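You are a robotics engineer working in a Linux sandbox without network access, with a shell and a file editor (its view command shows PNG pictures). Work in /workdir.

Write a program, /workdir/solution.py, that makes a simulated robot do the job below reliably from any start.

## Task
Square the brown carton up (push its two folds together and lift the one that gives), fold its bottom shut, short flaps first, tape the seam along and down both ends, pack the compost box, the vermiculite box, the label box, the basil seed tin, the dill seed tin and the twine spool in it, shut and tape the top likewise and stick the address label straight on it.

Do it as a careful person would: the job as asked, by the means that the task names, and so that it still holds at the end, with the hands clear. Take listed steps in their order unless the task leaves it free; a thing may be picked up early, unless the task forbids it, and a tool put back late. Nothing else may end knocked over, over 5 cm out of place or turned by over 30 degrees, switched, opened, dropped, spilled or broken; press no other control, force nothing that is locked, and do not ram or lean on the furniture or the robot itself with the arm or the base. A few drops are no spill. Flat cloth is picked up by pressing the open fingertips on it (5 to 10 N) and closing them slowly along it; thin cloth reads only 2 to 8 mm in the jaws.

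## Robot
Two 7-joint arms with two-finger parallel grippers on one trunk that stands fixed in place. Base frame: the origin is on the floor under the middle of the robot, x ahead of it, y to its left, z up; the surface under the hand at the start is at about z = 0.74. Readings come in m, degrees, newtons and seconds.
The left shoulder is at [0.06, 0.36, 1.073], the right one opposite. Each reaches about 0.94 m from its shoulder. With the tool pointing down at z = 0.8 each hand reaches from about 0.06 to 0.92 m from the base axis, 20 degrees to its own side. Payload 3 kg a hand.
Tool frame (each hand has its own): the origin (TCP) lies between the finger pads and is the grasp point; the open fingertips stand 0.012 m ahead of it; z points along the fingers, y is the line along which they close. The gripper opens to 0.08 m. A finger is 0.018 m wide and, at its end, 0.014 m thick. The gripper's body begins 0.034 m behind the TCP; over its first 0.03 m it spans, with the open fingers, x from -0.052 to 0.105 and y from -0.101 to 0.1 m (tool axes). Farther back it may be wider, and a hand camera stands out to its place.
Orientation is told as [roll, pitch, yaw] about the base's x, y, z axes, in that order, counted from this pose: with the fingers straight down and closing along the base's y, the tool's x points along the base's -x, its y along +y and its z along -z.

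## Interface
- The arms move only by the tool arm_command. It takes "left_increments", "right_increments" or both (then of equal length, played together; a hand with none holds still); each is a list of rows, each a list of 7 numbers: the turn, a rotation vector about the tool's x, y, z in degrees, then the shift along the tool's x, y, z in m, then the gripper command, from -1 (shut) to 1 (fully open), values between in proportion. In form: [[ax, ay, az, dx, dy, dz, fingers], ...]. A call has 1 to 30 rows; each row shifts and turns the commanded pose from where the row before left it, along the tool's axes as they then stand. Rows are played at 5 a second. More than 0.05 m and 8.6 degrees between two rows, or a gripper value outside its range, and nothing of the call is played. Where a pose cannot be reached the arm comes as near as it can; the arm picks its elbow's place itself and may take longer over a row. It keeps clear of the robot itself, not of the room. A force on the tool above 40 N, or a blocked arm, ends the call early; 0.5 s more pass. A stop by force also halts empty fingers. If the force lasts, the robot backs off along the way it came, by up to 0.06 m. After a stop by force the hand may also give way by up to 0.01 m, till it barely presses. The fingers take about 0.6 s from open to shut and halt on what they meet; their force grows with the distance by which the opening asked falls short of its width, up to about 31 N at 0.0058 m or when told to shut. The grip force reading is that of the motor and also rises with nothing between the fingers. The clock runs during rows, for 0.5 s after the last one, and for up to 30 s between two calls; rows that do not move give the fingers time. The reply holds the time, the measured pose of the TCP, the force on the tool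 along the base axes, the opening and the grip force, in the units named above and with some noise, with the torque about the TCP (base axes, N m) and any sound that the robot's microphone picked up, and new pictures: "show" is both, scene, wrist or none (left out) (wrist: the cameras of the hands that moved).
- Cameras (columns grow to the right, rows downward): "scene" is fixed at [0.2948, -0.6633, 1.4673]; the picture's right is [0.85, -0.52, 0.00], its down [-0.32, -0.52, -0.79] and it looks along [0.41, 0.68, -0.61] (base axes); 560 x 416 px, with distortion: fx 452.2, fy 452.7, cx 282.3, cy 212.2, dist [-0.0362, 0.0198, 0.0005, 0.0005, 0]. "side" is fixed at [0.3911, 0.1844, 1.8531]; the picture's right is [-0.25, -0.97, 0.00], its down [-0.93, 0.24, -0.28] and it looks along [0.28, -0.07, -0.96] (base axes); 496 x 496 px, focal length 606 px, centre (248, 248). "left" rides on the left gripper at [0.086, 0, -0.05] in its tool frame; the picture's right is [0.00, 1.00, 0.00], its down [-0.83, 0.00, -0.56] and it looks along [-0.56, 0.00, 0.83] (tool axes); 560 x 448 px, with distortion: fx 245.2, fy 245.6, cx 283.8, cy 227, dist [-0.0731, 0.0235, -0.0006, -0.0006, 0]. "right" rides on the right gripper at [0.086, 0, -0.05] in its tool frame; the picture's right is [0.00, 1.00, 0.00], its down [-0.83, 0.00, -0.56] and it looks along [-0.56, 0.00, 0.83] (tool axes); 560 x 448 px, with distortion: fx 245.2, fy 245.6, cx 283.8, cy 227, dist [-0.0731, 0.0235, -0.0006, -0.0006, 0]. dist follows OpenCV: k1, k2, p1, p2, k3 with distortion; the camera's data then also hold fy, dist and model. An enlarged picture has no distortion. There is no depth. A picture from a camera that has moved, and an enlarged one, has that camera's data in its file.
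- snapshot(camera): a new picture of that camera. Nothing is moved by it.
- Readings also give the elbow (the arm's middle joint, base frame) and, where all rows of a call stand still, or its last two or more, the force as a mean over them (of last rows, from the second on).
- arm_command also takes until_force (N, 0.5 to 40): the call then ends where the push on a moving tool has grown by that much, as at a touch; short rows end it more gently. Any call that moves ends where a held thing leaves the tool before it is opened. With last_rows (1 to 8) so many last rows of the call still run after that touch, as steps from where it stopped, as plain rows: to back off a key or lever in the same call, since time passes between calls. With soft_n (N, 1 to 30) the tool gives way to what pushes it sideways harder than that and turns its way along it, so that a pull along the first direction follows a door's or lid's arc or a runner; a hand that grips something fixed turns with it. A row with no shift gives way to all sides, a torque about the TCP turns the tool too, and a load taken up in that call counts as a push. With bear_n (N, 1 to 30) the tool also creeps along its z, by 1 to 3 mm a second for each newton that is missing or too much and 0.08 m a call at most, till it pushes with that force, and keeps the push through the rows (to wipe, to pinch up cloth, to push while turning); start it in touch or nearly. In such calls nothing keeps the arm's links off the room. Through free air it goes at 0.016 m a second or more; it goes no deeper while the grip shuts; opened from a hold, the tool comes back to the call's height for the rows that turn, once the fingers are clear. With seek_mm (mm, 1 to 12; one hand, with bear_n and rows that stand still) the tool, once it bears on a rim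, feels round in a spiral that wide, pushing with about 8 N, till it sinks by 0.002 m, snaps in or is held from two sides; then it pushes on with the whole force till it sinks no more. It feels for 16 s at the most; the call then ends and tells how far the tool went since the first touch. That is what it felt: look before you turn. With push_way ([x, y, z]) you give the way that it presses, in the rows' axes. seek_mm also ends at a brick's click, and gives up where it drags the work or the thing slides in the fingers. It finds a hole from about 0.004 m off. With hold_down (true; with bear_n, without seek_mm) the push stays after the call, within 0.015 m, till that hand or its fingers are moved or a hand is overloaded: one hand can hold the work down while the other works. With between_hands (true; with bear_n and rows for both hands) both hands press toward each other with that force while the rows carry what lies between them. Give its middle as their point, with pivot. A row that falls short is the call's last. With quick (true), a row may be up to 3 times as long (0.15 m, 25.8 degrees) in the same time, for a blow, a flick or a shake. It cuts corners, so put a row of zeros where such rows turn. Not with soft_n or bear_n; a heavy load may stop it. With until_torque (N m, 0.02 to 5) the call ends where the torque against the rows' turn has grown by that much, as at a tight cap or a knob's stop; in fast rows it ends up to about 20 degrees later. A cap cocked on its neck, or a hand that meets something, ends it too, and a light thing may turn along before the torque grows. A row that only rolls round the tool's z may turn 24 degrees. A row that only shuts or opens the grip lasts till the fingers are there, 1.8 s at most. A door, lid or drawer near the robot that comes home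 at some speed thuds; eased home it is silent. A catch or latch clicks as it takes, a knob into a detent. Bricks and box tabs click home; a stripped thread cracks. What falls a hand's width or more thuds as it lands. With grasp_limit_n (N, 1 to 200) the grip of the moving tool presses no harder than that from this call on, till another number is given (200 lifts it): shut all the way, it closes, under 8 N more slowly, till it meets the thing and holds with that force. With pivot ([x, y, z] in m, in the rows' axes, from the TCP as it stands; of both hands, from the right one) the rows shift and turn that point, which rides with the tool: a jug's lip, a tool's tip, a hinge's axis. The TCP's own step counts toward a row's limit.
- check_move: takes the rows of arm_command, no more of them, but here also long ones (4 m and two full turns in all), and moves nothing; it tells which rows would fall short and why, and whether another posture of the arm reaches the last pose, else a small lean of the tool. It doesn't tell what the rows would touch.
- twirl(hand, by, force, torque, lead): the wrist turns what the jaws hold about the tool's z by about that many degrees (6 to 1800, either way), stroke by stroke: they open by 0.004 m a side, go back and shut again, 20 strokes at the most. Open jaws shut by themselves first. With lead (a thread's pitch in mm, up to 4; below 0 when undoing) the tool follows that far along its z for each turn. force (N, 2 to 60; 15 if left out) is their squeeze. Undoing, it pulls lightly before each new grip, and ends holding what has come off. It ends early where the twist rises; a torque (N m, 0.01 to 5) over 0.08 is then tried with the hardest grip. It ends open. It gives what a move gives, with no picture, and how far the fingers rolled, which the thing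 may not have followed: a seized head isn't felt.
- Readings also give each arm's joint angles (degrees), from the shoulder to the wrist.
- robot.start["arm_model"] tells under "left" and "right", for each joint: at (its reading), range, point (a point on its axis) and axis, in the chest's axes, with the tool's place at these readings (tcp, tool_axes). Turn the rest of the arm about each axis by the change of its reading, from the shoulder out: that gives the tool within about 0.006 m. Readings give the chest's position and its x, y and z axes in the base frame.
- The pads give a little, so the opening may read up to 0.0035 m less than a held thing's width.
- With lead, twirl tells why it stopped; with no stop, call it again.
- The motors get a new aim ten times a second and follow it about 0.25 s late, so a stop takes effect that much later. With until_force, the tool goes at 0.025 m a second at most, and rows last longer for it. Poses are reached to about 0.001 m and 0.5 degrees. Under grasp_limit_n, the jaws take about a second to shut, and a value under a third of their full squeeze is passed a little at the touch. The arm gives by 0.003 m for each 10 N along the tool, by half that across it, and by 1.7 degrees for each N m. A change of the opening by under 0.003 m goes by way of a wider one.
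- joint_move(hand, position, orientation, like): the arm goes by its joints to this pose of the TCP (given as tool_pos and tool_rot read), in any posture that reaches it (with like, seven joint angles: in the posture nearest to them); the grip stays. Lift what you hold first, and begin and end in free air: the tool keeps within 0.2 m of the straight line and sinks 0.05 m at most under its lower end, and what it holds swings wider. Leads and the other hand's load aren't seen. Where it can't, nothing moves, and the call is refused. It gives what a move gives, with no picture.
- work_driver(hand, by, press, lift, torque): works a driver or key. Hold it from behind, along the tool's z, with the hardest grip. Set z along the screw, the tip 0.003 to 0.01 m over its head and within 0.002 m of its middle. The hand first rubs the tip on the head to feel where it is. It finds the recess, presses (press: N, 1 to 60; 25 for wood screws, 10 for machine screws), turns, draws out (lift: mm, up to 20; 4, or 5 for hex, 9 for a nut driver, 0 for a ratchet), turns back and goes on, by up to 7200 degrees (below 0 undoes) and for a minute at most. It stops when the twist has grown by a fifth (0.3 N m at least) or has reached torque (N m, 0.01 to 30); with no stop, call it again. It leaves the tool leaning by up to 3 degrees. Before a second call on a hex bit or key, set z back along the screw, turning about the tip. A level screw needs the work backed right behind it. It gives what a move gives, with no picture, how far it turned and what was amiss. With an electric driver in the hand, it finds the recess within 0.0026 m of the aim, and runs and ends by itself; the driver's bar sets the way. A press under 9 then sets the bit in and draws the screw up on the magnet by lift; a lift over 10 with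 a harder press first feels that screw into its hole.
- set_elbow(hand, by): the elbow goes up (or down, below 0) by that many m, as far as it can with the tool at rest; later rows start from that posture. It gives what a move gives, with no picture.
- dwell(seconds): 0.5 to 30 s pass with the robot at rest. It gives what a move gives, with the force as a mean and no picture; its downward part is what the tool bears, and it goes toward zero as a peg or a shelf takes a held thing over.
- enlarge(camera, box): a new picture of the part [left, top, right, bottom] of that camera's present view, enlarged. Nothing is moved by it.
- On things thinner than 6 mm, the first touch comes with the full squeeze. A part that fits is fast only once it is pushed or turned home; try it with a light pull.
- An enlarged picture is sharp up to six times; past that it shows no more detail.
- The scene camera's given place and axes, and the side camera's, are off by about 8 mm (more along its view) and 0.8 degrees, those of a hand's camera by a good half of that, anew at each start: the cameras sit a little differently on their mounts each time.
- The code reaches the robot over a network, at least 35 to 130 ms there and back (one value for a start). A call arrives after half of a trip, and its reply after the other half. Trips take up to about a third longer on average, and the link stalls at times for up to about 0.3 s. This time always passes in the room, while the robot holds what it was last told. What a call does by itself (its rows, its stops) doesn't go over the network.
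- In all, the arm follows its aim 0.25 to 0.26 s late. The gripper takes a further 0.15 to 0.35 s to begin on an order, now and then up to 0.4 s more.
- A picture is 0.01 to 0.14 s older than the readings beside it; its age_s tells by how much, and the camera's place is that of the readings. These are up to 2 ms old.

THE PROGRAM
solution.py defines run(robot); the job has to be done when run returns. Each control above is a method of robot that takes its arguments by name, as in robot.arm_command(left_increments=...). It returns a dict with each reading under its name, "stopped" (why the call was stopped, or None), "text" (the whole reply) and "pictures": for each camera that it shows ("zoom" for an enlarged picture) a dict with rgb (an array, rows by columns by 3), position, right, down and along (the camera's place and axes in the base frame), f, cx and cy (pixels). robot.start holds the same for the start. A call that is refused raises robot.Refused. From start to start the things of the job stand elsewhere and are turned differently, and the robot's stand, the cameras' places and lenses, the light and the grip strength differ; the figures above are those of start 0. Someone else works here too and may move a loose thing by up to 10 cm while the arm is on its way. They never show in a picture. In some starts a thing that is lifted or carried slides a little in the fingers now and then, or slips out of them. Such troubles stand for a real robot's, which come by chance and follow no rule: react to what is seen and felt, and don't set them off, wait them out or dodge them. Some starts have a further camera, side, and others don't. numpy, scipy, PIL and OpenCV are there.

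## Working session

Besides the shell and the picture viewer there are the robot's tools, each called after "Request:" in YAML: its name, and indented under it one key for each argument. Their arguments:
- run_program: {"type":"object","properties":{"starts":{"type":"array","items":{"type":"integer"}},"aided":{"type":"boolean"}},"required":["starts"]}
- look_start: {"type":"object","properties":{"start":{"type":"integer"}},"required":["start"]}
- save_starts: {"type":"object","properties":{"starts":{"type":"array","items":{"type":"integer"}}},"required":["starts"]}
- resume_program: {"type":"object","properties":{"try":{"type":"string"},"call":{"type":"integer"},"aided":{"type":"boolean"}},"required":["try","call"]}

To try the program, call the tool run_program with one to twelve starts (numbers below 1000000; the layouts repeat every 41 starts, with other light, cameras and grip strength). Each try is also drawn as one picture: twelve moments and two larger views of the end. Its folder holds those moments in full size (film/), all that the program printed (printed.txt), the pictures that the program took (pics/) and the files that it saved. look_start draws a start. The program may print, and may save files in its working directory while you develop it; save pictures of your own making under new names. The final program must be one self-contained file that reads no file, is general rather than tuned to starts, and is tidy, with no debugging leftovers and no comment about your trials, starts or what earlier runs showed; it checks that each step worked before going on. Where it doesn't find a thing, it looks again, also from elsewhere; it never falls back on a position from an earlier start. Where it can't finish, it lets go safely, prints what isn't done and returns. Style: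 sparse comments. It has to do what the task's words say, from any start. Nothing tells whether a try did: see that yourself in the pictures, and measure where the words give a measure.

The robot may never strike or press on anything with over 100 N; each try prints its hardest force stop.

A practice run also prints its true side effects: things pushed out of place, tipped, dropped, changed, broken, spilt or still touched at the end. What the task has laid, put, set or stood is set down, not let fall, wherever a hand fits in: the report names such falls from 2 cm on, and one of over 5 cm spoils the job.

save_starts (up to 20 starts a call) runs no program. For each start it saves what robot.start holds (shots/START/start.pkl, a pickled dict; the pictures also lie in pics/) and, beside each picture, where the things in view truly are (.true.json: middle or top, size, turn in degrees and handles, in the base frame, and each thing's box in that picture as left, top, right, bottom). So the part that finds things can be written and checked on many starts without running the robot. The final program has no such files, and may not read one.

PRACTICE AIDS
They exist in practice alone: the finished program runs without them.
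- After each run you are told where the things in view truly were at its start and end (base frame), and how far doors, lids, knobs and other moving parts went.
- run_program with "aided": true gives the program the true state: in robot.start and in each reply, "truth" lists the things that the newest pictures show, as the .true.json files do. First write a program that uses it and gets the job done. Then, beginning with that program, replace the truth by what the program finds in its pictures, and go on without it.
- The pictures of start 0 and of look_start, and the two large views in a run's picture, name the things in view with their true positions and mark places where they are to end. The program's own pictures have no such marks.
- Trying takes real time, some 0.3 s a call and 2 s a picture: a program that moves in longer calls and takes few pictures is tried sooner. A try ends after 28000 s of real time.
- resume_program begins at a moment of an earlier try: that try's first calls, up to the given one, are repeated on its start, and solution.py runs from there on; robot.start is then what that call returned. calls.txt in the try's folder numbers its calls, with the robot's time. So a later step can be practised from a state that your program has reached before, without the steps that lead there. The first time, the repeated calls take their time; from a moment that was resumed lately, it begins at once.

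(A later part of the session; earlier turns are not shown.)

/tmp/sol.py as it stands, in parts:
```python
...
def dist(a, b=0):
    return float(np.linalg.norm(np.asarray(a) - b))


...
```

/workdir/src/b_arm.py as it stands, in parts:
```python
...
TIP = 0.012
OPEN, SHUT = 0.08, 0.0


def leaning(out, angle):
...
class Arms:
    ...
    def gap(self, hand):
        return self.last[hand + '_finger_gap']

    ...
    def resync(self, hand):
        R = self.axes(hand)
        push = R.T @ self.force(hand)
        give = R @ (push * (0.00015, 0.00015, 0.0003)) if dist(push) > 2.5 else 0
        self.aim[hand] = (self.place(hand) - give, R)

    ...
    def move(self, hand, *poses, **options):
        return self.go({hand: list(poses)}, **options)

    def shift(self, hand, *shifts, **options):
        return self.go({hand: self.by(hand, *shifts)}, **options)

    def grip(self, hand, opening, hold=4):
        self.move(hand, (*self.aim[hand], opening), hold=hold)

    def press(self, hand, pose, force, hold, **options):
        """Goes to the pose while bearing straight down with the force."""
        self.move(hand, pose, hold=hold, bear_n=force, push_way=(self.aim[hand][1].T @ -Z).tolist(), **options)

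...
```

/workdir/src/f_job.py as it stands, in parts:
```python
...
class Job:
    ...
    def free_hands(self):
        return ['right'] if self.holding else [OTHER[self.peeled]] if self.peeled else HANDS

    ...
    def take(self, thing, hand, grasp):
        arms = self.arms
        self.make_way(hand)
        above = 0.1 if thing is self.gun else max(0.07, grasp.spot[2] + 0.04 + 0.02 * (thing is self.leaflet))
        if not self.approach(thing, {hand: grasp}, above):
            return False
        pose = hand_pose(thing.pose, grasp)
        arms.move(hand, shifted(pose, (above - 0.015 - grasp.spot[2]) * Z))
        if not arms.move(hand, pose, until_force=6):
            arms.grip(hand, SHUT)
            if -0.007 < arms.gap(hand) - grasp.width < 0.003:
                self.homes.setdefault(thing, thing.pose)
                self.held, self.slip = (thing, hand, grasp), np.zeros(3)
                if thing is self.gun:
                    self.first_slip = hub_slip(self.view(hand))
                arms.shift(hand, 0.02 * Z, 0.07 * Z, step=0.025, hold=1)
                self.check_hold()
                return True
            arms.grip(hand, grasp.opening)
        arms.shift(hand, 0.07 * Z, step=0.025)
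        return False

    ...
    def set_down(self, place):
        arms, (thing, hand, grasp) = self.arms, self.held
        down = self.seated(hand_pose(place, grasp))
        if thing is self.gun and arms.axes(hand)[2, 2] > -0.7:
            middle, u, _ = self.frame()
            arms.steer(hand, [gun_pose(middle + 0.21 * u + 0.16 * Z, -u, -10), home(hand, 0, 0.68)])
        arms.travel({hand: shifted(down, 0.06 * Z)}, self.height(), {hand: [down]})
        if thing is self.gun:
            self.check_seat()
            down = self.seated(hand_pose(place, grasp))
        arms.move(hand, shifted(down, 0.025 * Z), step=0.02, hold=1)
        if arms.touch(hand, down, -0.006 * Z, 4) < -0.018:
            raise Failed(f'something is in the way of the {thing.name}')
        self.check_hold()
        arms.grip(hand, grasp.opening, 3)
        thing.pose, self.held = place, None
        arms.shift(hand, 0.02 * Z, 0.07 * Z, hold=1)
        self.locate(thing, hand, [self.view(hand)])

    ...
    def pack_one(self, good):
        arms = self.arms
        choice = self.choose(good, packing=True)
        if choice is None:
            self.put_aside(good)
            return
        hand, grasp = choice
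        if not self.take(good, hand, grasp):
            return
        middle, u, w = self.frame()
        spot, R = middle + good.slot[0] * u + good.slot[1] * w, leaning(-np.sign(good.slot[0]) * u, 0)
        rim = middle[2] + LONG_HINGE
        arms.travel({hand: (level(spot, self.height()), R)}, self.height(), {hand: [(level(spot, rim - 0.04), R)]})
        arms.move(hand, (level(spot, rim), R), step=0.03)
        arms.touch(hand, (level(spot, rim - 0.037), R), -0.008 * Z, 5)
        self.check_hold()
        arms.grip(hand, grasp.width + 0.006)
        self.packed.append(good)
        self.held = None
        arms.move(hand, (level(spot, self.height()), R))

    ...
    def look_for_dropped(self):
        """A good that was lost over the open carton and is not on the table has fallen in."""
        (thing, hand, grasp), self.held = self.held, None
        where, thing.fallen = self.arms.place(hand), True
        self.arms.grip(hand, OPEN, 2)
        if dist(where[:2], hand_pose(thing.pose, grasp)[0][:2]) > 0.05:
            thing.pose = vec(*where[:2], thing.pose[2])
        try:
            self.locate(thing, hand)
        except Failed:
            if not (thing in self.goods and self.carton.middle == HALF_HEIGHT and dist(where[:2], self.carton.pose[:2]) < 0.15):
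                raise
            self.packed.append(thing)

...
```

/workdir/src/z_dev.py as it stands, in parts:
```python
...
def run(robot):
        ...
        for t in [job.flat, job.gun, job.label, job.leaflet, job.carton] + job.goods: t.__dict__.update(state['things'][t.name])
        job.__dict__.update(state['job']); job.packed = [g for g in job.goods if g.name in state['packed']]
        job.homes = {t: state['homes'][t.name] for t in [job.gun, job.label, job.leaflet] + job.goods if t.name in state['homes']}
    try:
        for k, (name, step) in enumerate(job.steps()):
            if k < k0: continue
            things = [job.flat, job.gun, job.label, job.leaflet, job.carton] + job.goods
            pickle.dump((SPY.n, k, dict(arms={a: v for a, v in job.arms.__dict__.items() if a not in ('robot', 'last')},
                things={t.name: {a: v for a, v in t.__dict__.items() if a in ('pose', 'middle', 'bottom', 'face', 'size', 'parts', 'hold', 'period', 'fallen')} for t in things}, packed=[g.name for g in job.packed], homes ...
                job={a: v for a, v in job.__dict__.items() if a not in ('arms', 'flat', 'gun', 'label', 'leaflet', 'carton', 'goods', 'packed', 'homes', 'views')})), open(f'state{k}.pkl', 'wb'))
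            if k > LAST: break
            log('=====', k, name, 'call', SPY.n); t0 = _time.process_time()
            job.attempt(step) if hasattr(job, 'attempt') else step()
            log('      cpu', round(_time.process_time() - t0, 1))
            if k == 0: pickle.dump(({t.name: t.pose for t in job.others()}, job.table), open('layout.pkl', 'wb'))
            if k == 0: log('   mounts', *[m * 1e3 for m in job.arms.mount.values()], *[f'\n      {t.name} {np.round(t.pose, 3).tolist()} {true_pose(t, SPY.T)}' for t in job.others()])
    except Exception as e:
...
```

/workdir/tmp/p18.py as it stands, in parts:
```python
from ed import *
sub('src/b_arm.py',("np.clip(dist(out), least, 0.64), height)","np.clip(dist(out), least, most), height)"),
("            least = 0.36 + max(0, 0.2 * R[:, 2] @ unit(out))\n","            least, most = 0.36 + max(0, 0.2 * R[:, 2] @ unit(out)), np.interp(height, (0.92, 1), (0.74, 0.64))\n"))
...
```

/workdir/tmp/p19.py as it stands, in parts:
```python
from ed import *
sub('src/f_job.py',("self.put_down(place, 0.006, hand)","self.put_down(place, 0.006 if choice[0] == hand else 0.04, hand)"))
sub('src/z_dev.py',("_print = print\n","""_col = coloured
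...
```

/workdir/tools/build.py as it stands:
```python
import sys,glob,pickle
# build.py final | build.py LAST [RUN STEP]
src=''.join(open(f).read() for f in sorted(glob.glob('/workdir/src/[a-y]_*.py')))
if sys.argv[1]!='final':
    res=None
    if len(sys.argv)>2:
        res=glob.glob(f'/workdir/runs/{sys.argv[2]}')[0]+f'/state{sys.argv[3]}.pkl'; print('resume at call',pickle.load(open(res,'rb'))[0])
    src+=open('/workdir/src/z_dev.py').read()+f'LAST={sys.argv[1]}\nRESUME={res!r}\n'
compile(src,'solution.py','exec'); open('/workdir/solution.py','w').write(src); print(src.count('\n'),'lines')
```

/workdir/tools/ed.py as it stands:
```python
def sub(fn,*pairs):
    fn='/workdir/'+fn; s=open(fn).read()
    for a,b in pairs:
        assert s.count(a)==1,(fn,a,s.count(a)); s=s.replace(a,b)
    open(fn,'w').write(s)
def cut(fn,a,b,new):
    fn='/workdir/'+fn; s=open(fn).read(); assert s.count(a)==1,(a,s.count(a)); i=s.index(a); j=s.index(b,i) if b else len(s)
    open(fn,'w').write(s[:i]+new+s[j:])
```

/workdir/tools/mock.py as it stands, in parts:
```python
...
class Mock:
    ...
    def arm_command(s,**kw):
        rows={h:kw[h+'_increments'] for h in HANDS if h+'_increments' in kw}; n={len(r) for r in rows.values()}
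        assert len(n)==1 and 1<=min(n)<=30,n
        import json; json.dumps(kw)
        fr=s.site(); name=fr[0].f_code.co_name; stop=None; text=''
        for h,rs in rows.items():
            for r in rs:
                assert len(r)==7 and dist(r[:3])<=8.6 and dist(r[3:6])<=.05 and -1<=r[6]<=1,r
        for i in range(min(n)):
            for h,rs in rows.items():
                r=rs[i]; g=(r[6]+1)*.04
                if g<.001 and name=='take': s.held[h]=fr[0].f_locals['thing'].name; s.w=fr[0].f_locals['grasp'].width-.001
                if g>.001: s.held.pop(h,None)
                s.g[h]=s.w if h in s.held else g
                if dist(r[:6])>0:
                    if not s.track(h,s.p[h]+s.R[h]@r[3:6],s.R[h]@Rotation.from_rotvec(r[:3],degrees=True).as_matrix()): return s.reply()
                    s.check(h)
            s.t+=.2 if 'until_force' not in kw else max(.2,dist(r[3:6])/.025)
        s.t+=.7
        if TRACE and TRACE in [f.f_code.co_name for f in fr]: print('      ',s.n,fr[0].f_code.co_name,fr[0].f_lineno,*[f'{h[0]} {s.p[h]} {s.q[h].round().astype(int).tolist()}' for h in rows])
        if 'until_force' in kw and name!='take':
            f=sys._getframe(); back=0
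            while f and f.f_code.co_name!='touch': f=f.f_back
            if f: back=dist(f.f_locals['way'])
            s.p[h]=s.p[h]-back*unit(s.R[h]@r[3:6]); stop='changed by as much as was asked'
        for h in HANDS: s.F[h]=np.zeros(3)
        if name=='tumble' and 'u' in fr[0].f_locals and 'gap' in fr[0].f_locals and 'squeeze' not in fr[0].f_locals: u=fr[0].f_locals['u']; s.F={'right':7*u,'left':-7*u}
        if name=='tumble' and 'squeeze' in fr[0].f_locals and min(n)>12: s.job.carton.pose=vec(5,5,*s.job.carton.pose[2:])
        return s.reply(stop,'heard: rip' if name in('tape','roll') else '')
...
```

```bash
cd /workdir; grep -n "leaflet" runs/053_start124/log.txt | cut -c1-200; sed -n 172,200p runs/053_start124/log.txt | cut -c1-230; sed -n 150,200p tools/mock.py
```

```text
21:    find leaflet True [0.3933, 0.0815, 92.0492] [0.97, 0.83] err(mm,deg) [1.3, 0.5] 0.0 tilt 0 age 0 
36:      leaflet [0.393, 0.082, 92.049] err(mm,deg) [1.3, 0.5] 0.0 tilt 0 age 3  
60:    follow leaflet True [0.393, 0.0812, 92.1936] [0.97, 0.83] err(mm,deg) [1.0, 0.2] 0.2 tilt 0 age 0 
61:    find leaflet True [0.393, 0.0812, 92.1847] [0.97, 0.83] err(mm,deg) [1.0, 0.2] 0.2 tilt 0 age 0 
91:    follow leaflet True [0.9348, 0.1736, 92.4792] [0.84, 0.47] err(mm,deg) [2.8, 0.6] 0.5 tilt 0 age 15 
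92:    find leaflet True [0.9333, 0.1735, 272.5011] [0.77, 0.48] err(mm,deg) [1.3, 0.5] 0.5 tilt 0 age 15 
829:  >>> Trouble: the leaflet is not back in its place.
840:  >>> Trouble: the leaflet is not back in its place.
851:  >>> Trouble: the leaflet is not back in its place.
854:<run_path>.Failed: the leaflet is not back in its place
126 224.0 uare_up:1570>bring_flat:1491>clear_zones:1455>put_aside:1412>take:1329 |r [0.694,0.171,0.773] F[-0.1,0.1,-0.2] g0.060 q[48,76,-24,48,56,53,99]
127 226.1 570>bring_flat:1491>clear_zones:1455>put_aside:1412>take:1330>grip:342 |r [0.694,0.17,0.772] F[0.6,-0.3,-0.1] g0.022 q[48,76,-24,48,56,53,99]
128 uare_up:1570>bring_flat:1491>clear_zones:1455>put_aside:1412>take:1335 PIC right
    hub [-1.4, -0.9, -4.2] {'yaw': 93.0, 'tilt': 0}
129 227.5 uare_up:1570>bring_flat:1491>clear_zones:1455>put_aside:1412>take:1336 |r [0.693,0.171,0.843] F[-0.4,-0.2,0.0] g0.000 q[50,67,-25,55,54,56,100]
  >>> Trouble: the tape gun slipped out of the fingers.
130 228.3 attempt:2007>let_go:1995 |l [0.604,0.457,1.079] F[0.4,0.4,0.3] g0.060 q[-5,0,-5,117,0,63,-101] 
      ! ['stopped in row 1 (right hand): the held thing left the tool; the commanded pose is now the measured one']
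  >>> Trouble: stopped in row 1 (right hand): the held thing left the tool.
131 230.1 attempt:2007>let_go:1995 |l [0.605,0.458,1.178] F[0.1,-0.4,-0.5] g0.060 q[-5,-2,-5,105,0,77,-100]
132 231.9 attempt:2007>let_go:1995 |r [0.692,0.17,0.941] F[-0.8,-0.4,-0.9] g0.000 q[51,58,-26,57,50,62,103]
133 233.6 attempt:2007>let_go:2000>look_for_dropped:1979>grip:342 |r [0.692,0.17,0.942] F[0.4,0.0,-0.6] g0.080 q[50,58,-26,57,50,62,103]
134 237.9 attempt:2007>let_go:2000>look_for_dropped:1983>locate:1253>travel:426 |r [0.546,0.089,1.107] F[0.0,0.9,-0.3] g0.080 q[62,23,-24,84,9,78,-6]
135 attempt:2007>let_go:2000>look_for_dropped:1983>locate:1253 PIC right
    follow tape gun True [0.6902, 0.1909, 270.853] [0.95, 0.92] err(mm,deg) [-0.8, 0.9] -0.1 tilt 0 age 0 
136 241.2 attempt:2007>let_go:2001>rest:1177>travel:426 |l [0.6,0.456,1.08] F[-0.3,0.6,-0.4] g0.060 q[-5,0,-5,118,0,63,-100] |r [0.602,-0.457,1.079] F[-0.3,0.1,0.0] g0.080 q[33,0,-43,117,0,62,-101]
137 243.2 attempt:2007>let_go:2001>rest:1179>unwind:448>joint_move:432 |r [0.601,-0.456,1.12] F[0.1,0.7,-0.6] g0.080 q[-6,-2,-4,113,0,68,-100]
138 248.1 attempt:2010>square_up:1570>bring_flat:1487>approach:1314>travel:426 |l [0.474,0.106,0.872] F[-0.8,0.1,0.0] g0.060 q[16,9,15,143,16,24,-75] |r [0.472,-0.138,0.873] F[0.0,-0.2,-0.1] g0.060 q[14,7,14,146,19,24,-79]
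139 attempt:2010>square_up:1570>bring_flat:1487>approach:1314 PIC left
140 attempt:2010>square_up:1570>bring_flat:1487>approach:1314 PIC right
    follow flat carton True [0.4746, -0.0171, 89.4379] [0.91, 0.9] err(mm,deg) [0.3, -0.1] 0.4 tilt 0 age 0 
141 249.6 attempt:2010>square_up:1570>bring_flat:1488>drag:1418 |l [0.476,0.106,0.773] F[-0.4,0.2,-0.2] g0.060 q[16,26,15,140,14,10,-76] |r [0.471,-0.139,0.775] F[0.5,-0.4,0.4] g0.060 q[10,24,17,144,15,9,-78]
142 251.3 attempt:2010>square_up:1570>bring_flat:1488>drag:1421>touch:357 |l [0.476,0.106,0.763] F[-0.4,0.2,0.2] g0.060 q[16,28,14,140,14,9,-76] 
      ! ["stopped in row 5 (left hand): the force on the tool changed by as much as was asked; the commanded pose now lies on the row's line, as far along as the tool got"]
143 253.3 attempt:2010>square_up:1570>bring_flat:1488>drag:1421>touch:357 |r [0.47,-0.139,0.765] F[-0.1,-1.0,0.8] g0.060 q[10,26,17,144,14,7,-78] 
      ! ["stopped in row 6 (right hand): the force on the tool changed by as much as was asked; the commanded pose now lies on the row's line, as far along as the tool got"]
144 256.5 attempt:2010>square_up:1570>bring_flat:1488>drag:1423 |l [0.471,0.103,0.766] F[1.5,1.1,7.1] g0.059 q[17,27,14,141,14,8,-75] |r [0.471,-0.141,0.763] F[1.9,-0.5,4.4] g0.060 q[10,26,17,144,14,7,-79]
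145 257.9 attempt:2010>square_up:1570>bring_flat:1488>drag:1424 |l [0.471,0.105,0.872] F[-0.3,0.1,-0.1] g0.060 q[14,9,16,144,15,23,-73] |r [0.471,-0.141,0.871] F[0.6,0.0,0.1] g0.060 q[6,7,21,147,17,23,-78]
146 attempt:2010>square_up:1570>bring_flat:1488>drag:1426 PIC left
def route(model,hand,start,approach,work,bias):
    r=_route(model,hand,start,approach,work,bias)
    if r[1] is None: print('    no posture',hand,[(i,len(approach),p.round(2).tolist(),R[:,2].round(1).tolist()) for i,(p,R) in enumerate(approach) if not len(postures(hand,p,R)[0])][:2])
    return r
if __name__=='__main__':
    FAST='-slow' not in sys.argv; V='-v' in sys.argv
    _follow,_find,_fit=follow,find,fit
    for n in [int(a) for a in sys.argv[1:] if a[0]!='-']:
        lay=pickle.load(open(f'/workdir/tmp/lays/{n}.pkl','rb')); m=Mock(lay,V); job=m.job=Job(m); t0=time.time()
        def find(t,*a,**k):
            if t.pose is None: t.pose=lay[0][t.name].copy()
            return True
        def follow(t,views):
            if not FAST and t.name=='carton':
                p=t.pose.copy(); ok=_follow(t,views); print('   follow',ok,t.pose-p,agreement(t,views)); t.pose=p
            return True
        if FAST: agreement=lambda *a:(1,1)
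        def fit(*a,**k):
            if not FAST and len(a)==3: _fit(*a)
        hub_slip=lambda v:np.zeros(3)
        coloured=lambda v,p,c:float(len(v)>1)
        Job.tape_shows=lambda j:True
        bare_cells=lambda v:np.c_[lay[1],np.full(len(lay[1]),TABLE)]
        if os.path.exists('/workdir/tools/mockpatch.py'): exec(open('/workdir/tools/mockpatch.py').read())
        try:
            for name,step in job.steps():
                step()
                if V: print('  ',name,m.n,round(m.t))
            draw(job,n)
            print(n,'done',m.n,'calls',round(m.t),'s; cpu',round(time.time()-t0),'jm',m.nj,'elbow',getattr(m,'ne',0))
        except Failed as e: draw(job,n); print(n,'FAILED',name,e,[f'{f.name}:{f.lineno}' for f in traceback.extract_tb(e.__traceback__)][1:])
        except Exception: print(n,'CRASH',traceback.format_exc()[-900:])
        for k,v in m.notes.items():
            if not (k[1].startswith("arms close") and v[0]>.03 or "raise_wall" in k[0] and "ARM" in k[1] or "splay" in k[0] and "j4" in k[1]): print('    ',v[2],*k,round(v[0],3),v[1] if V else '')
```

```bash
cd /workdir; cat > /tmp/e.py <<'E'
from ed import *
sub('src/b_arm.py',
('''    def press(self, hand, pose, force, hold, **options):''',
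'''    def squeeze(self, hand, limit):
        self.move(hand, (*self.aim[hand], SHUT), hold=5, grasp_limit_n=limit)

    def release(self, hand, opening):
        self.grip(hand, opening)
        self.move(hand, self.aim[hand], grasp_limit_n=UNLIMITED)

    def press(self, hand, pose, force, hold, **options):'''),
('''OPEN, SHUT = 0.08, 0.0
''','''OPEN, SHUT = 0.08, 0.0
GENTLE, UNLIMITED = 18, 200
'''))
sub('src/f_job.py',
('''            arms.grip(hand, SHUT)
            if -0.007 < arms.gap(hand) - grasp.width < 0.003:
                self.homes.setdefault(thing, thing.pose)
''','''            arms.squeeze(hand, GENTLE if thing in self.goods else UNLIMITED)
            if -0.007 < arms.gap(hand) - grasp.width < 0.003:
                self.homes.setdefault(thing, thing.pose)
                thing.sided = False  # from here on it is known which end is which
'''),
('''                return True
            arms.grip(hand, grasp.opening)
''','''                return True
            arms.release(hand, grasp.opening)
'''),
('''        arms.grip(hand, grasp.opening, 3)
        thing.pose, self.held = place, None
''','''        arms.release(hand, grasp.opening)
        thing.pose, self.held = place, None
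'''),
('''        arms.grip(hand, grasp.width + 0.006)
''','''        arms.release(hand, grasp.width + 0.006)
'''),
('''        self.arms.grip(hand, OPEN, 2)
        if dist(where''','''        self.arms.release(hand, OPEN)
        if dist(where'''),
('''        arms = self.arms
        for hand in self.free_hands():
            arms.resync(hand)
''','''        arms = self.arms
        with contextlib.suppress(Failed):  # the loss of a thing may stop the move after it, too
            arms.shift(self.free_hands()[0], 0 * Z)
        for hand in self.free_hands():
            arms.resync(hand)
'''))
E
PYTHONPATH=tools python3 /tmp/e.py; sed -i "s/if g<.001 and name=='take'/if g<.001 and name=='take'/" tools/mock.py; sed -i "s/'period', 'fallen')/'period', 'fallen', 'sided')/" src/z_dev.py; python3 tools/mock.py 19 29 38 14 2>&1 | cut -c1-200
```

```text
19 done 645 calls 1249 s; cpu 57 jm 73 elbow 2
     519 stick_label:1941>make_room:1936>measure:1286>tumble:1609 left wrist spin -102.222 
     520 stick_label:1941>make_room:1936>measure:1286>tumble:1612 left wrist spin -100.177 
29 done 440 calls 914 s; cpu 20 jm 54 elbow 2
     47 square_up:1579>bring_flat:1496>approach:1322 arms close w7/w6 0.005 
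     47 square_up:1579>bring_flat:1496>approach:1322 arms close w7/fore 0.004 
     50 square_up:1579>bring_flat:1497>drag:1427 arms close w7/fore 0.013 
     51 square_up:1579>bring_flat:1497>drag:1430 arms close w7/fore 0.02 
     53 square_up:1579>bring_flat:1497>drag:1432 arms close w7/fore 0.019 
     53 square_up:1579>bring_flat:1497>drag:1432 arms close w7/w6 0.03 
38 done 481 calls 990 s; cpu 19 jm 62 elbow 2
     92 stand_up:1629>tumble:1607 right wrist spin -103.82 
14 done 467 calls 961 s; cpu 15 jm 59 elbow 4
     84 stand_up:1629>tumble:1607 left margin j4 2.502 
     86 stand_up:1629>tumble:1609 left margin j4 2.741 
```

```bash
cd /workdir; python3 tools/build.py 12; cat tools/mall.sh; (nohup tools/mall.sh > tmp/mall.txt 2>&1 &)
```

```text
2138 lines
#!/bin/bash
# mall.sh N..: mock on two cores, aggregated notes
cd /workdir; export OMP_NUM_THREADS=1 OPENBLAS_NUM_THREADS=1
L="$@"; [ -z "$L" ] && L=$(seq 0 40 | grep -vxE '1|19|31|33')
echo $L | tr ' ' '\n' | xargs -P2 -I{} sh -c 'python3 tools/mock.py -v {} > tmp/mock_{}.txt 2>&1'
python3 - $L <<'P'
import sys,re,collections
A=collections.defaultdict(list); done=[]
for n in sys.argv[1:]:
    t=open(f'/workdir/tmp/mock_{n}.txt').read()
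    if ' done ' in t: done.append(re.search(r'calls (\d+) s',t)[1])
    else: print([l[:260] for l in t.split('\n') if 'FAILED' in l or 'CRASH' in l or 'Error' in l])
    for m in re.finditer(r'^     \d+ (\S*) (.*?) (-?[\d.]+) ',t,re.M):
        A[('>'.join(m[1].split('>')[-2:]),m[2])].append((float(m[3]),n))
print(len(done),'done; times',min(done,key=int,default=0),max(done,key=int,default=0))
for k,v in sorted(A.items(),key=lambda kv:kv[0][::-1]): print(*k,len({n for _,n in v}),min(v),','.join(sorted({n for _,n in v},key=int)[:6]))
P
```

Request:
run_program:
  starts: [142,152,161,137]
  aided: true

```text
start 142: the program ran to its end; ended at 581 s after 317 calls; force stops 6, the hardest at 40 N; side effects: kit carton front bottom is still touched; kit gun is still touched; picture: runs/054_start142/film.png
truly, at the start (base frame, m): brown carton middle [0.743, 0.056, 0.742], turned 88.0 degrees; compost box middle [0.622, -0.146, 0.76], turned 82.0 degrees; brown carton inside top [0.788, 0.055, 0.819], turned 88.0 degrees; vermiculite box middle [0.852, -0.167, 0.758], turned -156.0 degrees; label box middle [0.676, -0.342, 0.75], turned 95.0 degrees; basil seed tin middle [0.765, -0.303, 0.752], turned 166.0 degrees; dill seed tin middle [0.566, -0.294, 0.752], turned 176.0 degrees; twine spool middle [0.7, -0.118, 0.76], turned -27.0 degrees; address label middle [0.379, 0.39, 0.815], turned 88.0 degrees; brown carton back top flap middle [0.659, 0.208, 0.751], turned to 0.0 degrees (shut 90.0, open 0.0); brown carton back wall middle [0.748, 0.205, 0.751], turned to 178.0 degrees (shut 90.0, open 0.0); leaflet middle [0.394, 0.056, 0.873], turned 100.0 degrees; brown carton front top flap middle [0.654, 0.058, 0.742], turned to 0.0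 degrees (shut 90.0, open 0.0); red tape gun middle [0.738, 0.463, 0.769], turned 90.0 degrees; brown carton right bottom flap middle [0.833, 0.233, 0.744], turned to -0.0 degrees (shut 90.0, open 0.0); brown carton back bottom flap middle [0.836, 0.203, 0.751], turned to 0.0 degrees (shut 90.0, open 0.0)
truly, at the end (base frame, m): brown carton middle [0.522, 0.01, 0.866], turned 125.0 degrees; compost box middle [0.609, -0.386, 0.76], turned 97.0 degrees; brown carton inside top [0.459, -0.034, 0.911], turned 125.0 degrees; vermiculite box middle [0.865, -0.195, 0.758], turned -156.0 degrees; label box middle [0.676, -0.342, 0.75], turned 95.0 degrees; basil seed tin middle [0.765, -0.303, 0.752], turned 166.0 degrees; dill seed tin middle [0.416, -0.4, 0.752], turned 176.0 degrees; twine spool middle [0.762, -0.195, 0.76], turned -26.0 degrees; address label middle [0.379, 0.39, 0.815], turned 88.0 degrees; brown carton front bottom flap middle [0.49, -0.012, 0.917], turned to 90.2 degrees (shut 90.0, open 0.0); red tape gun middle [0.811, -0.046, 0.87], turned 2.0 degrees; brown carton left bottom flap middle [0.497, -0.09, 0.913], turned to 89.9 degrees (shut 90.0, open 0.0); brown carton back bottom flap middle [0.426, -0.055, 0.917], turned to 89.9 degrees (shut 90.0, open 0.0); brown carton left wall middle [0.519, -0.121, 0.866], turned to 89.5 degrees (shut 90.0, open 0.0); brown carton front top flap middle [0.521, 0.009, 0.778], turned to 1.2 degrees (shut 90.0, open 0.0); brown carton back wall middle [0.395, -0.077, 0.866], turned to 90.5 degrees (shut 90.0, open 0.0)
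truly, parts that move: brown carton back top flap turns from 90 (shut) to 0 (open) degrees: 0 at the start, -0.5 to 0.6 on the way, 0.6 at the end; brown carton back wall turns from 90 (shut) to 0 (open) degrees: 178 at the start, 46.8 to 178 on the way, 90.5 at the end; brown carton front top flap turns from 90 (shut) to 0 (open) degrees: 0 at the start, 0 to 2 on the way, 1.2 at the end; brown carton right bottom flap turns from 90 (shut) to 0 (open) degrees: -0 at the start, -0 to 145.7 on the way, 89.9 at the end; brown carton back bottom flap turns from 90 (shut) to 0 (open) degrees: 0 at the start, -70.3 to 90.3 on the way, 89.9 at the end; brown carton right top flap turns from 90 (shut) to 0 (open) degrees: -0 at the start, -0 to -0 on the way, 0 at the end; brown carton right wall turns from 90 (shut) to 0 (open) degrees: 2 at the start, 2 to 133.2 on the way, 89.5 at the end; brown carton left top flap turns from 90 (shut) to 0 (open) degrees: 0 at the start, 0 to 0.2 on the way, 0.2 at the end
Trouble: the roller did not follow the seam.
Trouble: the right arm did not get into its posture.
Trouble: stopped in row 3 (right hand): the force on the tool passed its limit at 40 N (the readings are from after the stop).
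Trouble: stopped in row 2 (right hand): the force on the tool passed its limit at 40 N (the readings are from after the stop).
Trouble: the right arm did not get into its posture.
FAILED shut and tape its bottom RuntimeError('too many troubles')

start 152: the program ran to its end; ended at 161 s after 90 calls; force stops 0; side effects: none; picture: runs/054_start152/film.png
truly, at the start (base frame, m): compost box middle [0.468, 0.1, 0.76], turned -153.0 degrees; brown carton inside top [0.653, -0.172, 0.818], turned 167.0 degrees; vermiculite box middle [0.575, 0.082, 0.758], turned -133.0 degrees; label box middle [0.676, 0.188, 0.75], turned -158.0 degrees; basil seed tin middle [0.659, 0.061, 0.752], turned 15.0 degrees; dill seed tin middle [0.559, 0.239, 0.752], turned -8.0 degrees; twine spool middle [0.759, 0.284, 0.76], turned 95.0 degrees; address label middle [0.755, -0.485, 0.815], turned -103.0 degrees; brown carton front top flap middle [0.622, -0.302, 0.742], turned to 0.0 degrees (shut 90.0, open 0.0); brown carton left top flap middle [0.653, -0.305, 0.748], turned to 0.0 degrees (shut 90.0, open 0.0); brown carton back top flap middle [0.476, -0.268, 0.751], turned to 0.0 degrees (shut 90.0, open 0.0); brown carton left wall middle [0.672, -0.222, 0.748], turned to 2.0 degrees (shut 90.0, open 0.0); brown carton back wall middle [0.497, -0.181, 0.751], turned to 178.0 degrees (shut 90.0, open 0.0); brown carton right wall middle [0.467, -0.174, 0.744], turned to 2.0 degrees (shut 90.0, open 0.0); red tape gun middle [0.47, -0.546, 0.769], turned -78.0 degrees; brown carton left bottom flap middle [0.691, -0.14, 0.748], turned to 0.0 degrees (shut 90.0, open 0.0)
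truly, at the end (base frame, m): brown carton middle [0.643, -0.215, 0.742], turned 167.0 degrees; compost box middle [0.437, 0.266, 0.76], turned -153.0 degrees; brown carton inside top [0.653, -0.172, 0.818], turned 167.0 degrees; vermiculite box middle [0.739, 0.125, 0.758], turned -132.0 degrees; label box middle [0.676, 0.188, 0.75], turned -158.0 degrees; basil seed tin middle [0.659, 0.061, 0.752], turned 15.0 degrees; dill seed tin middle [0.559, 0.239, 0.752], turned -8.0 degrees; twine spool middle [0.759, 0.284, 0.76], turned 95.0 degrees; address label middle [0.755, -0.485, 0.815], turned -103.0 degrees; brown carton left wall middle [0.672, -0.222, 0.748], turned to 2.0 degrees (shut 90.0, open 0.0); brown carton left bottom flap middle [0.691, -0.14, 0.748], turned to 0.0 degrees (shut 90.0, open 0.0); brown carton left top flap middle [0.653, -0.305, 0.748], turned to 0.0 degrees (shut 90.0, open 0.0); brown carton front bottom flap middle [0.663, -0.129, 0.742], turned to 0.0 degrees (shut 90.0, open 0.0); brown carton front top flap middle [0.622, -0.302, 0.742], turned to 0.0 degrees (shut 90.0, open 0.0); brown carton back wall middle [0.497, -0.181, 0.751], turned to 178.0 degrees (shut 90.0, open 0.0); brown carton right wall middle [0.467, -0.174, 0.744], turned to 2.0 degrees (shut 90.0, open 0.0)
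truly, parts that move: brown carton front top flap turns from 90 (shut) to 0 (open) degrees: 0 at the start, 0 to 0 on the way, 0 at the end; brown carton left top flap turns from 90 (shut) to 0 (open) degrees: 0 at the start, 0 to 0 on the way, 0 at the end; brown carton back top flap turns from 90 (shut) to 0 (open) degrees: 0 at the start, 0 to 0 on the way, 0 at the end; brown carton left wall turns from 90 (shut) to 0 (open) degrees: 2 at the start, 2 to 2 on the way, 2 at the end; brown carton back wall turns from 90 (shut) to 0 (open) degrees: 178 at the start, 178 to 178 on the way, 178 at the end; brown carton right wall turns from 90 (shut) to 0 (open) degrees: 2 at the start, 2 to 2 on the way, 2 at the end; brown carton left bottom flap turns from 90 (shut) to 0 (open) degrees: 0 at the start, 0 to 0 on the way, 0 at the end; brown carton back bottom flap turns from 90 (shut) to 0 (open) degrees: 0 at the start, 0 to 0 on the way, 0 at the end
Trouble: stopped in row 4 (left hand): the held thing left the tool.
Trouble: the left arm did not get into its posture.
Trouble: the left arm did not get into its posture.
Trouble: the left arm did not get into its posture.
Trouble: the left arm did not get into its posture.
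FAILED square the carton RuntimeError('too many troubles')

start 161: the program ran to its end; ended at 1169 s after 578 calls; force stops 4, the hardest at 45 N; side effects: kit labels was dropped, not set down; label box was let fall 5 cm into its place; picture: runs/054_start161/film.png
truly, at the start (base frame, m): brown carton middle [0.611, -0.115, 0.742], turned -95.0 degrees; compost box middle [0.724, 0.324, 0.76], turned 110.0 degrees; brown carton inside top [0.567, -0.111, 0.818], turned -95.0 degrees; vermiculite box middle [0.478, 0.18, 0.758], turned 9.0 degrees; label box middle [0.672, 0.203, 0.75], turned 176.0 degrees; basil seed tin middle [0.601, 0.057, 0.752], turned -144.0 degrees; dill seed tin middle [0.838, -0.05, 0.752], turned 166.0 degrees; twine spool middle [0.67, 0.128, 0.76], turned -178.0 degrees; address label middle [0.819, -0.433, 0.815], turned -90.0 degrees; brown carton back wall middle [0.597, -0.264, 0.751], turned to 178.0 degrees (shut 90.0, open 0.0); brown carton back bottom flap middle [0.509, -0.256, 0.751], turned to 0.0 degrees (shut 90.0, open 0.0); brown carton right wall middle [0.595, -0.294, 0.744], turned to 2.0 degrees (shut 90.0, open 0.0); brown carton right bottom flap middle [0.51, -0.286, 0.744], turned to -0.0 degrees (shut 90.0, open 0.0); brown carton back top flap middle [0.686, -0.272, 0.751], turned to 0.0 degrees (shut 90.0, open 0.0); brown carton right top flap middle [0.679, -0.302, 0.744], turned to -0.0 degrees (shut 90.0, open 0.0); brown carton front bottom flap middle [0.523, -0.107, 0.742], turned to 0.0 degrees (shut 90.0, open 0.0)
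truly, at the end (base frame, m): brown carton middle [0.525, 0.007, 0.793], turned -55.0 degrees; compost box middle [0.417, -0.012, 0.767], turned -59.0 degrees; brown carton inside top [0.462, -0.037, 0.748], turned -55.0 degrees; vermiculite box middle [0.473, -0.088, 0.765], turned -56.0 degrees; label box middle [0.472, 0.013, 0.757], turned 124.0 degrees; basil seed tin middle [0.424, -0.009, 0.8], turned 68.0 degrees; dill seed tin middle [0.444, -0.063, 0.798], turned 16.0 degrees; twine spool middle [0.506, -0.054, 0.767], turned -157.0 degrees; address label middle [0.49, -0.019, 0.845], turned 35.0 degrees; red tape gun middle [0.642, -0.559, 0.769], turned -94.0 degrees; label feeder middle [0.845, -0.432, 0.777], turned -90.0 degrees
truly, parts that move: brown carton back wall turns from 90 (shut) to 0 (open) degrees: 178 at the start, 46.3 to 178 on the way, 88.2 at the end; brown carton back bottom flap turns from 90 (shut) to 0 (open) degrees: 0 at the start, -68.8 to 90.3 on the way, 90 at the end; brown carton right wall turns from 90 (shut) to 0 (open) degrees: 2 at the start, 2 to 133.7 on the way, 91.8 at the end; brown carton right bottom flap turns from 90 (shut) to 0 (open) degrees: -0 at the start, -0 to 142.9 on the way, 89.7 at the end; brown carton back top flap turns from 90 (shut) to 0 (open) degrees: 0 at the start, -133.8 to 90.3 on the way, 90 at the end; brown carton right top flap turns from 90 (shut) to 0 (open) degrees: -0 at the start, -13.2 to 98.7 on the way, 89.8 at the end; brown carton front bottom flap turns from 90 (shut) to 0 (open) degrees: 0 at the start, -70.5 to 90.3 on the way, 90 at the end; brown carton left bottom flap turns from 90 (shut) to 0 (open) degrees: 0 at the start, 0 to 145.5 on the way, 89.7 at the end
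Trouble: stopped in row 3 (left hand): the force on the tool passed its limit at 45 N (the readings are from after the stop).

start 137: the program ran to its end; ended at 989 s after 491 calls; force stops 0; side effects: none; picture: runs/054_start137/film.png
truly, at the start (base frame, m): brown carton middle [0.556, 0.08, 0.742], turned -85.0 degrees; compost box middle [0.604, 0.266, 0.76], turned 31.0 degrees; brown carton inside top [0.512, 0.076, 0.818], turned -85.0 degrees; vermiculite box middle [0.878, 0.396, 0.758], turned -128.0 degrees; label box middle [0.791, 0.195, 0.75], turned -82.0 degrees; basil seed tin middle [0.483, 0.262, 0.752], turned 78.0 degrees; dill seed tin middle [0.651, 0.424, 0.752], turned -164.0 degrees; twine spool middle [0.748, 0.353, 0.76], turned 38.0 degrees; address label middle [0.777, -0.37, 0.815], turned -76.0 degrees; brown carton back wall middle [0.57, -0.069, 0.751], turned to 178.0 degrees (shut 90.0, open 0.0); brown carton back top flap middle [0.659, -0.06, 0.751], turned to 0.0 degrees (shut 90.0, open 0.0); brown carton right wall middle [0.573, -0.099, 0.744], turned to 2.0 degrees (shut 90.0, open 0.0); brown carton right top flap middle [0.658, -0.091, 0.744], turned to -0.0 degrees (shut 90.0, open 0.0); brown carton back bottom flap middle [0.482, -0.077, 0.751], turned to 0.0 degrees (shut 90.0, open 0.0); brown carton right bottom flap middle [0.489, -0.107, 0.744], turned to -0.0 degrees (shut 90.0, open 0.0); brown carton front top flap middle [0.644, 0.089, 0.742], turned to 0.0 degrees (shut 90.0, open 0.0)
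truly, at the end (base frame, m): brown carton middle [0.514, 0.015, 0.792], turned -50.0 degrees; compost box middle [0.415, -0.017, 0.767], turned -50.0 degrees; brown carton inside top [0.455, -0.034, 0.748], turned -50.0 degrees; vermiculite box middle [0.468, -0.086, 0.765], turned -50.0 degrees; label box middle [0.467, 0.003, 0.756], turned -48.0 degrees; basil seed tin middle [0.416, -0.018, 0.8], turned -86.0 degrees; twine spool middle [0.51, -0.057, 0.774], turned 34.0 degrees; address label middle [0.487, -0.016, 0.845], turned 39.0 degrees; red tape gun middle [0.589, -0.424, 0.769], turned -75.0 degrees; label feeder middle [0.802, -0.364, 0.777], turned -76.0 degrees; teaspoon middle [0.64, -0.75, 0.857], turned -15.0 degrees; bowl of vermiculite middle [0.78, -0.75, 0.875], turned -90.0 degrees
truly, parts that move: brown carton back wall turns from 90 (shut) to 0 (open) degrees: 178 at the start, 47.9 to 178 on the way, 90.4 at the end; brown carton back top flap turns from 90 (shut) to 0 (open) degrees: 0 at the start, -134.7 to 90 on the way, 89.7 at the end; brown carton right wall turns from 90 (shut) to 0 (open) degrees: 2 at the start, 2 to 132.1 on the way, 89.6 at the end; brown carton right top flap turns from 90 (shut) to 0 (open) degrees: -0 at the start, -0 to 96.4 on the way, 89.7 at the end; brown carton back bottom flap turns from 90 (shut) to 0 (open) degrees: 0 at the start, -69.2 to 90.3 on the way, 90 at the end; brown carton right bottom flap turns from 90 (shut) to 0 (open) degrees: -0 at the start, -0 to 141.1 on the way, 89.7 at the end; brown carton front top flap turns from 90 (shut) to 0 (open) degrees: 0 at the start, -133.1 to 90.1 on the way, 90 at the end; brown carton left bottom flap turns from 90 (shut) to 0 (open) degrees: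 0 at the start, 0 to 144.4 on the way, 89.7 at the end
Trouble: the tape gun slipped out of the fingers.
```

```bash
cd /workdir; cat tools/tr.sh; n=$(grep -n "Trouble" runs/054_start152/log.txt | head -1 | cut -d: -f1); sed -n "$((n-22)),$((n+30))p" runs/054_start152/log.txt | cut -c1-240
```

```text
#!/bin/bash
# tr.sh RUN K N: the N lines before the K-th Trouble
awk -v k=$2 '/>>>/{c++; if(c==k){print; exit}} {print}' /workdir/runs/$1/log.txt | grep -v ' PIC ' | sed -E 's/ [a-z_<>:0-9]*>([a-z_]+:[0-9]+>[a-z_]+:[0-9]+) / \1 /; s/the force on the tool changed by as much.*/touch/; s/\(the readings are.*//' | tail -n $3 | cut -c1-${4:-215}
      cpu 8.9
   mounts [-3.4186, -11.0978, 1.3887, -2.0567, 3.6993, -2.0946, -0.2197, 0.2945, 0.0743] [6.9557, -3.1867, -3.9953, -2.1727, -2.9072, -7.0226, 0.2186, -0.2904, 0.1131] 
      flat carton [0.57, -0.199, 166.914] err(mm,deg) [-0.2, -1.3] -0.1 tilt 0 age 0  
      tape gun [0.471, -0.548, 102.142] err(mm,deg) [1.3, -1.8] 0.1 tilt 0 age 9  
      address label [0.755, -0.485, 346.973] err(mm,deg) [0.3, -0.1] -0.0 tilt 0 age 0  
      leaflet [0.885, -0.152, 269.617] err(mm,deg) [0.6, 0.5] 0.6 tilt 0 age 6  
      compost box [0.468, 0.099, 26.622] err(mm,deg) [-0.2, -0.7] -0.4 tilt 0 age 0  
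      vermiculite box [0.575, 0.081, 46.958] err(mm,deg) [0.1, -1.4] -0.0 tilt 0 age 0  
      label box [0.675, 0.187, 21.634] err(mm,deg) [-0.8, -1.3] -0.4 tilt 0 age 0  
      basil seed tin [0.659, 0.061, 10.376] err(mm,deg) [0.4, -0.3] -4.6 tilt 0 age 0  
      dill seed tin [0.558, 0.238, 1.541] err(mm,deg) [-0.5, -0.9] 9.5 tilt 0 age 0  
      twine spool [0.759, 0.283, -6.48] err(mm,deg) [-0.4, -0.6] 78.5 tilt 0 age 0 
===== 1 square the carton call 19
20 28.1 _flat:1494>put_aside:1421>take:1331>make_way:1197>rest:1185>travel:434 |r [0.599,-0.455,1.076] F[0.2,0.3,-0.6] g0.080 q[-10,0,0,118,0,62,-100]
21 31.5 1579>bring_flat:1494>put_aside:1421>take:1333>approach:1322>travel:434 |l [0.465,0.098,0.819] F[0.6,-0.2,0.6] g0.074 q[0,20,30,140,-24,24,-103]
22 >square_up:1579>bring_flat:1494>put_aside:1421>take:1333>approach:1322 PIC left
    follow compost box True [0.4663, 0.0989, 26.9285] [1.0, 1.0] err(mm,deg) [-1.7, -1.1] -0.1 tilt 0 age 0 
23 32.4 attempt:2021>square_up:1579>bring_flat:1494>put_aside:1421>take:1336 |l [0.466,0.099,0.808] F[-0.2,-0.4,-0.4] g0.074 q[1,22,28,139,-26,24,-101]
24 34.4 attempt:2021>square_up:1579>bring_flat:1494>put_aside:1421>take:1337 |l [0.464,0.097,0.773] F[-0.2,0.3,0.2] g0.074 q[5,28,23,137,-32,20,-97]
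25 37.4 21>square_up:1579>bring_flat:1494>put_aside:1421>take:1338>squeeze:346 |l [0.464,0.098,0.773] F[0.5,-0.7,-0.5] g0.051 q[5,28,23,137,-32,20,-97]
26 39.6 attempt:2021>square_up:1579>bring_flat:1494>put_aside:1421>take:1345 |l [0.466,0.097,0.847] F[0.4,-0.1,0.3] g0.025 q[-3,16,34,140,-20,28,-106] 
      ! ['stopped in row 4 (left hand): the held thing left the tool; the commanded pose is now the measured one']
  >>> Trouble: stopped in row 4 (left hand): the held thing left the tool.
27 40.4 attempt:2018>let_go:2002 |l [0.466,0.097,0.847] F[0.3,-1.1,-0.2] g0.000 q[-3,16,34,140,-20,28,-106]
28 42.1 attempt:2018>let_go:2006 |l [0.466,0.096,0.946] F[0.1,0.6,-1.0] g0.000 q[-8,0,41,139,0,41,-120]
29 43.9 attempt:2018>let_go:2006 |r [0.6,-0.455,1.178] F[0.7,-0.1,-0.2] g0.080 q[-10,-3,0,106,0,77,-100]
30 46.1 attempt:2018>let_go:2011>look_for_dropped:1988>release:349>grip:343 |l [0.466,0.096,0.946] F[-0.5,0.1,-1.0] g0.080 q[-8,0,41,139,0,41,-120]
31 46.9 attempt:2018>let_go:2011>look_for_dropped:1988>release:350 |l [0.466,0.096,0.946] F[0.7,-0.7,-0.2] g0.080 q[-8,0,41,139,0,41,-120]
32 50.9 attempt:2018>let_go:2011>look_for_dropped:1992>locate:1261>travel:434 |l [0.433,0.12,1.081] F[1.2,0.4,-0.7] g0.080 q[-12,-7,43,121,4,86,-4]
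33 attempt:2018>let_go:2011>look_for_dropped:1992>locate:1261 PIC left
    find compost box True [0.4681, 0.0989, 26.6055] [1.0, 1.0] err(mm,deg) [-0.9, -0.1] -0.4 tilt 0 age 0 
    find compost box True [0.4586, -0.0642, -12.713] [0.8, 0.52] err(mm,deg) [-10.4, -163.2] -39.7 tilt 0 age 0 
    find compost box True [0.4692, 0.1062, 26.7623] [0.84, 0.62] err(mm,deg) [0.2, 7.2] -0.2 tilt 0 age 0 
34 53.7 attempt:2018>let_go:2012>rest:1185>travel:434 |l [0.601,0.455,1.081] F[0.1,-0.7,0.7] g0.080 q[-26,0,16,117,0,63,-100] |r [0.602,-0.455,1.082] F[0.4,-0.3,-0.5] g0.080 q[-9,0,-1,117,0,63,-100]
35 55.0 attempt:2018>let_go:2012>rest:1187>unwind:456>joint_move:440 |l [0.601,0.456,1.12] F[0.4,0.5,-0.1] g0.080 q[-26,-2,16,113,1,69,-100]
36 60.2 1579>bring_flat:1494>put_aside:1421>take:1333>approach:1322>travel:434 |l [0.467,0.101,0.82] F[-0.3,0.3,-0.4] g0.074 q[4,19,26,140,-21,24,-106]
37 >square_up:1579>bring_flat:1494>put_aside:1421>take:1333>approach:1322 PIC left
    find compost box True [0.4668, 0.0985, 27.0745] [1.0, 1.0] err(mm,deg) [-2.2, -0.5] 0.1 tilt 0 age 0 
    find compost box False [0.4681, 0.0989, 26.6055] [0.49, 0.39] err(mm,deg) [-0.9, -0.1] -0.4 tilt 0 age 0 
    find compost box False [0.4681, 0.0989, 26.6055] [0.08, 0.05] err(mm,deg) [-0.9, -0.1] -0.4 tilt 0 age 0 
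38 61.4 attempt:2021>square_up:1579>bring_flat:1494>put_aside:1421>take:1336 |l [0.466,0.1,0.805] F[0.0,0.0,-0.1] g0.074 q[5,22,24,139,-24,22,-103]
39 63.4 attempt:2021>square_up:1579>bring_flat:1494>put_aside:1421>take:1337 |l [0.466,0.1,0.771] F[0.1,0.8,0.2] g0.074 q[9,27,19,138,-29,19,-99]
40 66.0 21>square_up:1579>bring_flat:1494>put_aside:1421>take:1338>squeeze:346 |l [0.466,0.1,0.771] F[-1.4,-0.3,1.0] g0.051 q[9,27,19,138,-29,18,-99]
41 67.4 attempt:2021>square_up:1579>bring_flat:1494>put_aside:1421>take:1345 |l [0.464,0.099,0.841] F[0.1,0.2,-0.5] g0.051 q[1,16,29,141,-18,26,-107]
42 70.2 >bring_flat:1494>put_aside:1422>put_down:1415>set_down:1377>travel:434 |l [0.438,0.264,0.834] F[0.5,-0.1,0.0] g0.051 q[-11,5,24,158,-7,17,-134]
43 71.4 are_up:1579>bring_flat:1494>put_aside:1422>put_down:1415>set_down:1381 |l [0.436,0.264,0.798] F[0.7,0.8,-1.1] g0.051 q[-10,13,19,157,-21,12,-123]
44 74.2 9>bring_flat:1494>put_aside:1422>put_down:1415>set_down:1382>touch:365 |l [0.436,0.265,0.771] F[0.7,0.4,-0.4] g0.051 q[-4,18,12,155,-28,8,-118] 
      ! ["stopped in row 11 (left hand): the force on the tool changed by as much as was asked; the commanded pose now lies on the row's line, as far along as the tool got"]
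45 76.2 t:1494>put_aside:1422>put_down:1415>set_down:1385>release:349>grip:343 |l [0.436,0.265,0.771] F[0.8,-0.6,-0.8] g0.074 q[-4,18,12,155,-28,8,-118]
46 77.0 bring_flat:1494>put_aside:1422>put_down:1415>set_down:1385>release:350 |l [0.436,0.265,0.771] F[0.1,0.6,0.5] g0.074 q[-4,18,12,155,-28,8,-118]
47 78.4 are_up:1579>bring_flat:1494>put_aside:1422>put_down:1415>set_down:1387 |l [0.436,0.265,0.841] F[-0.3,0.0,0.6] g0.074 q[-17,3,30,158,-5,19,-135]
48 are_up:1579>bring_flat:1494>put_aside:1422>put_down:1415>set_down:1388 PIC left
    find compost box True [0.4357, 0.2655, 27.0684] [1.0, 1.0] err(mm,deg) [-1.3, -0.5] 0.1 tilt 0 age 0 
```

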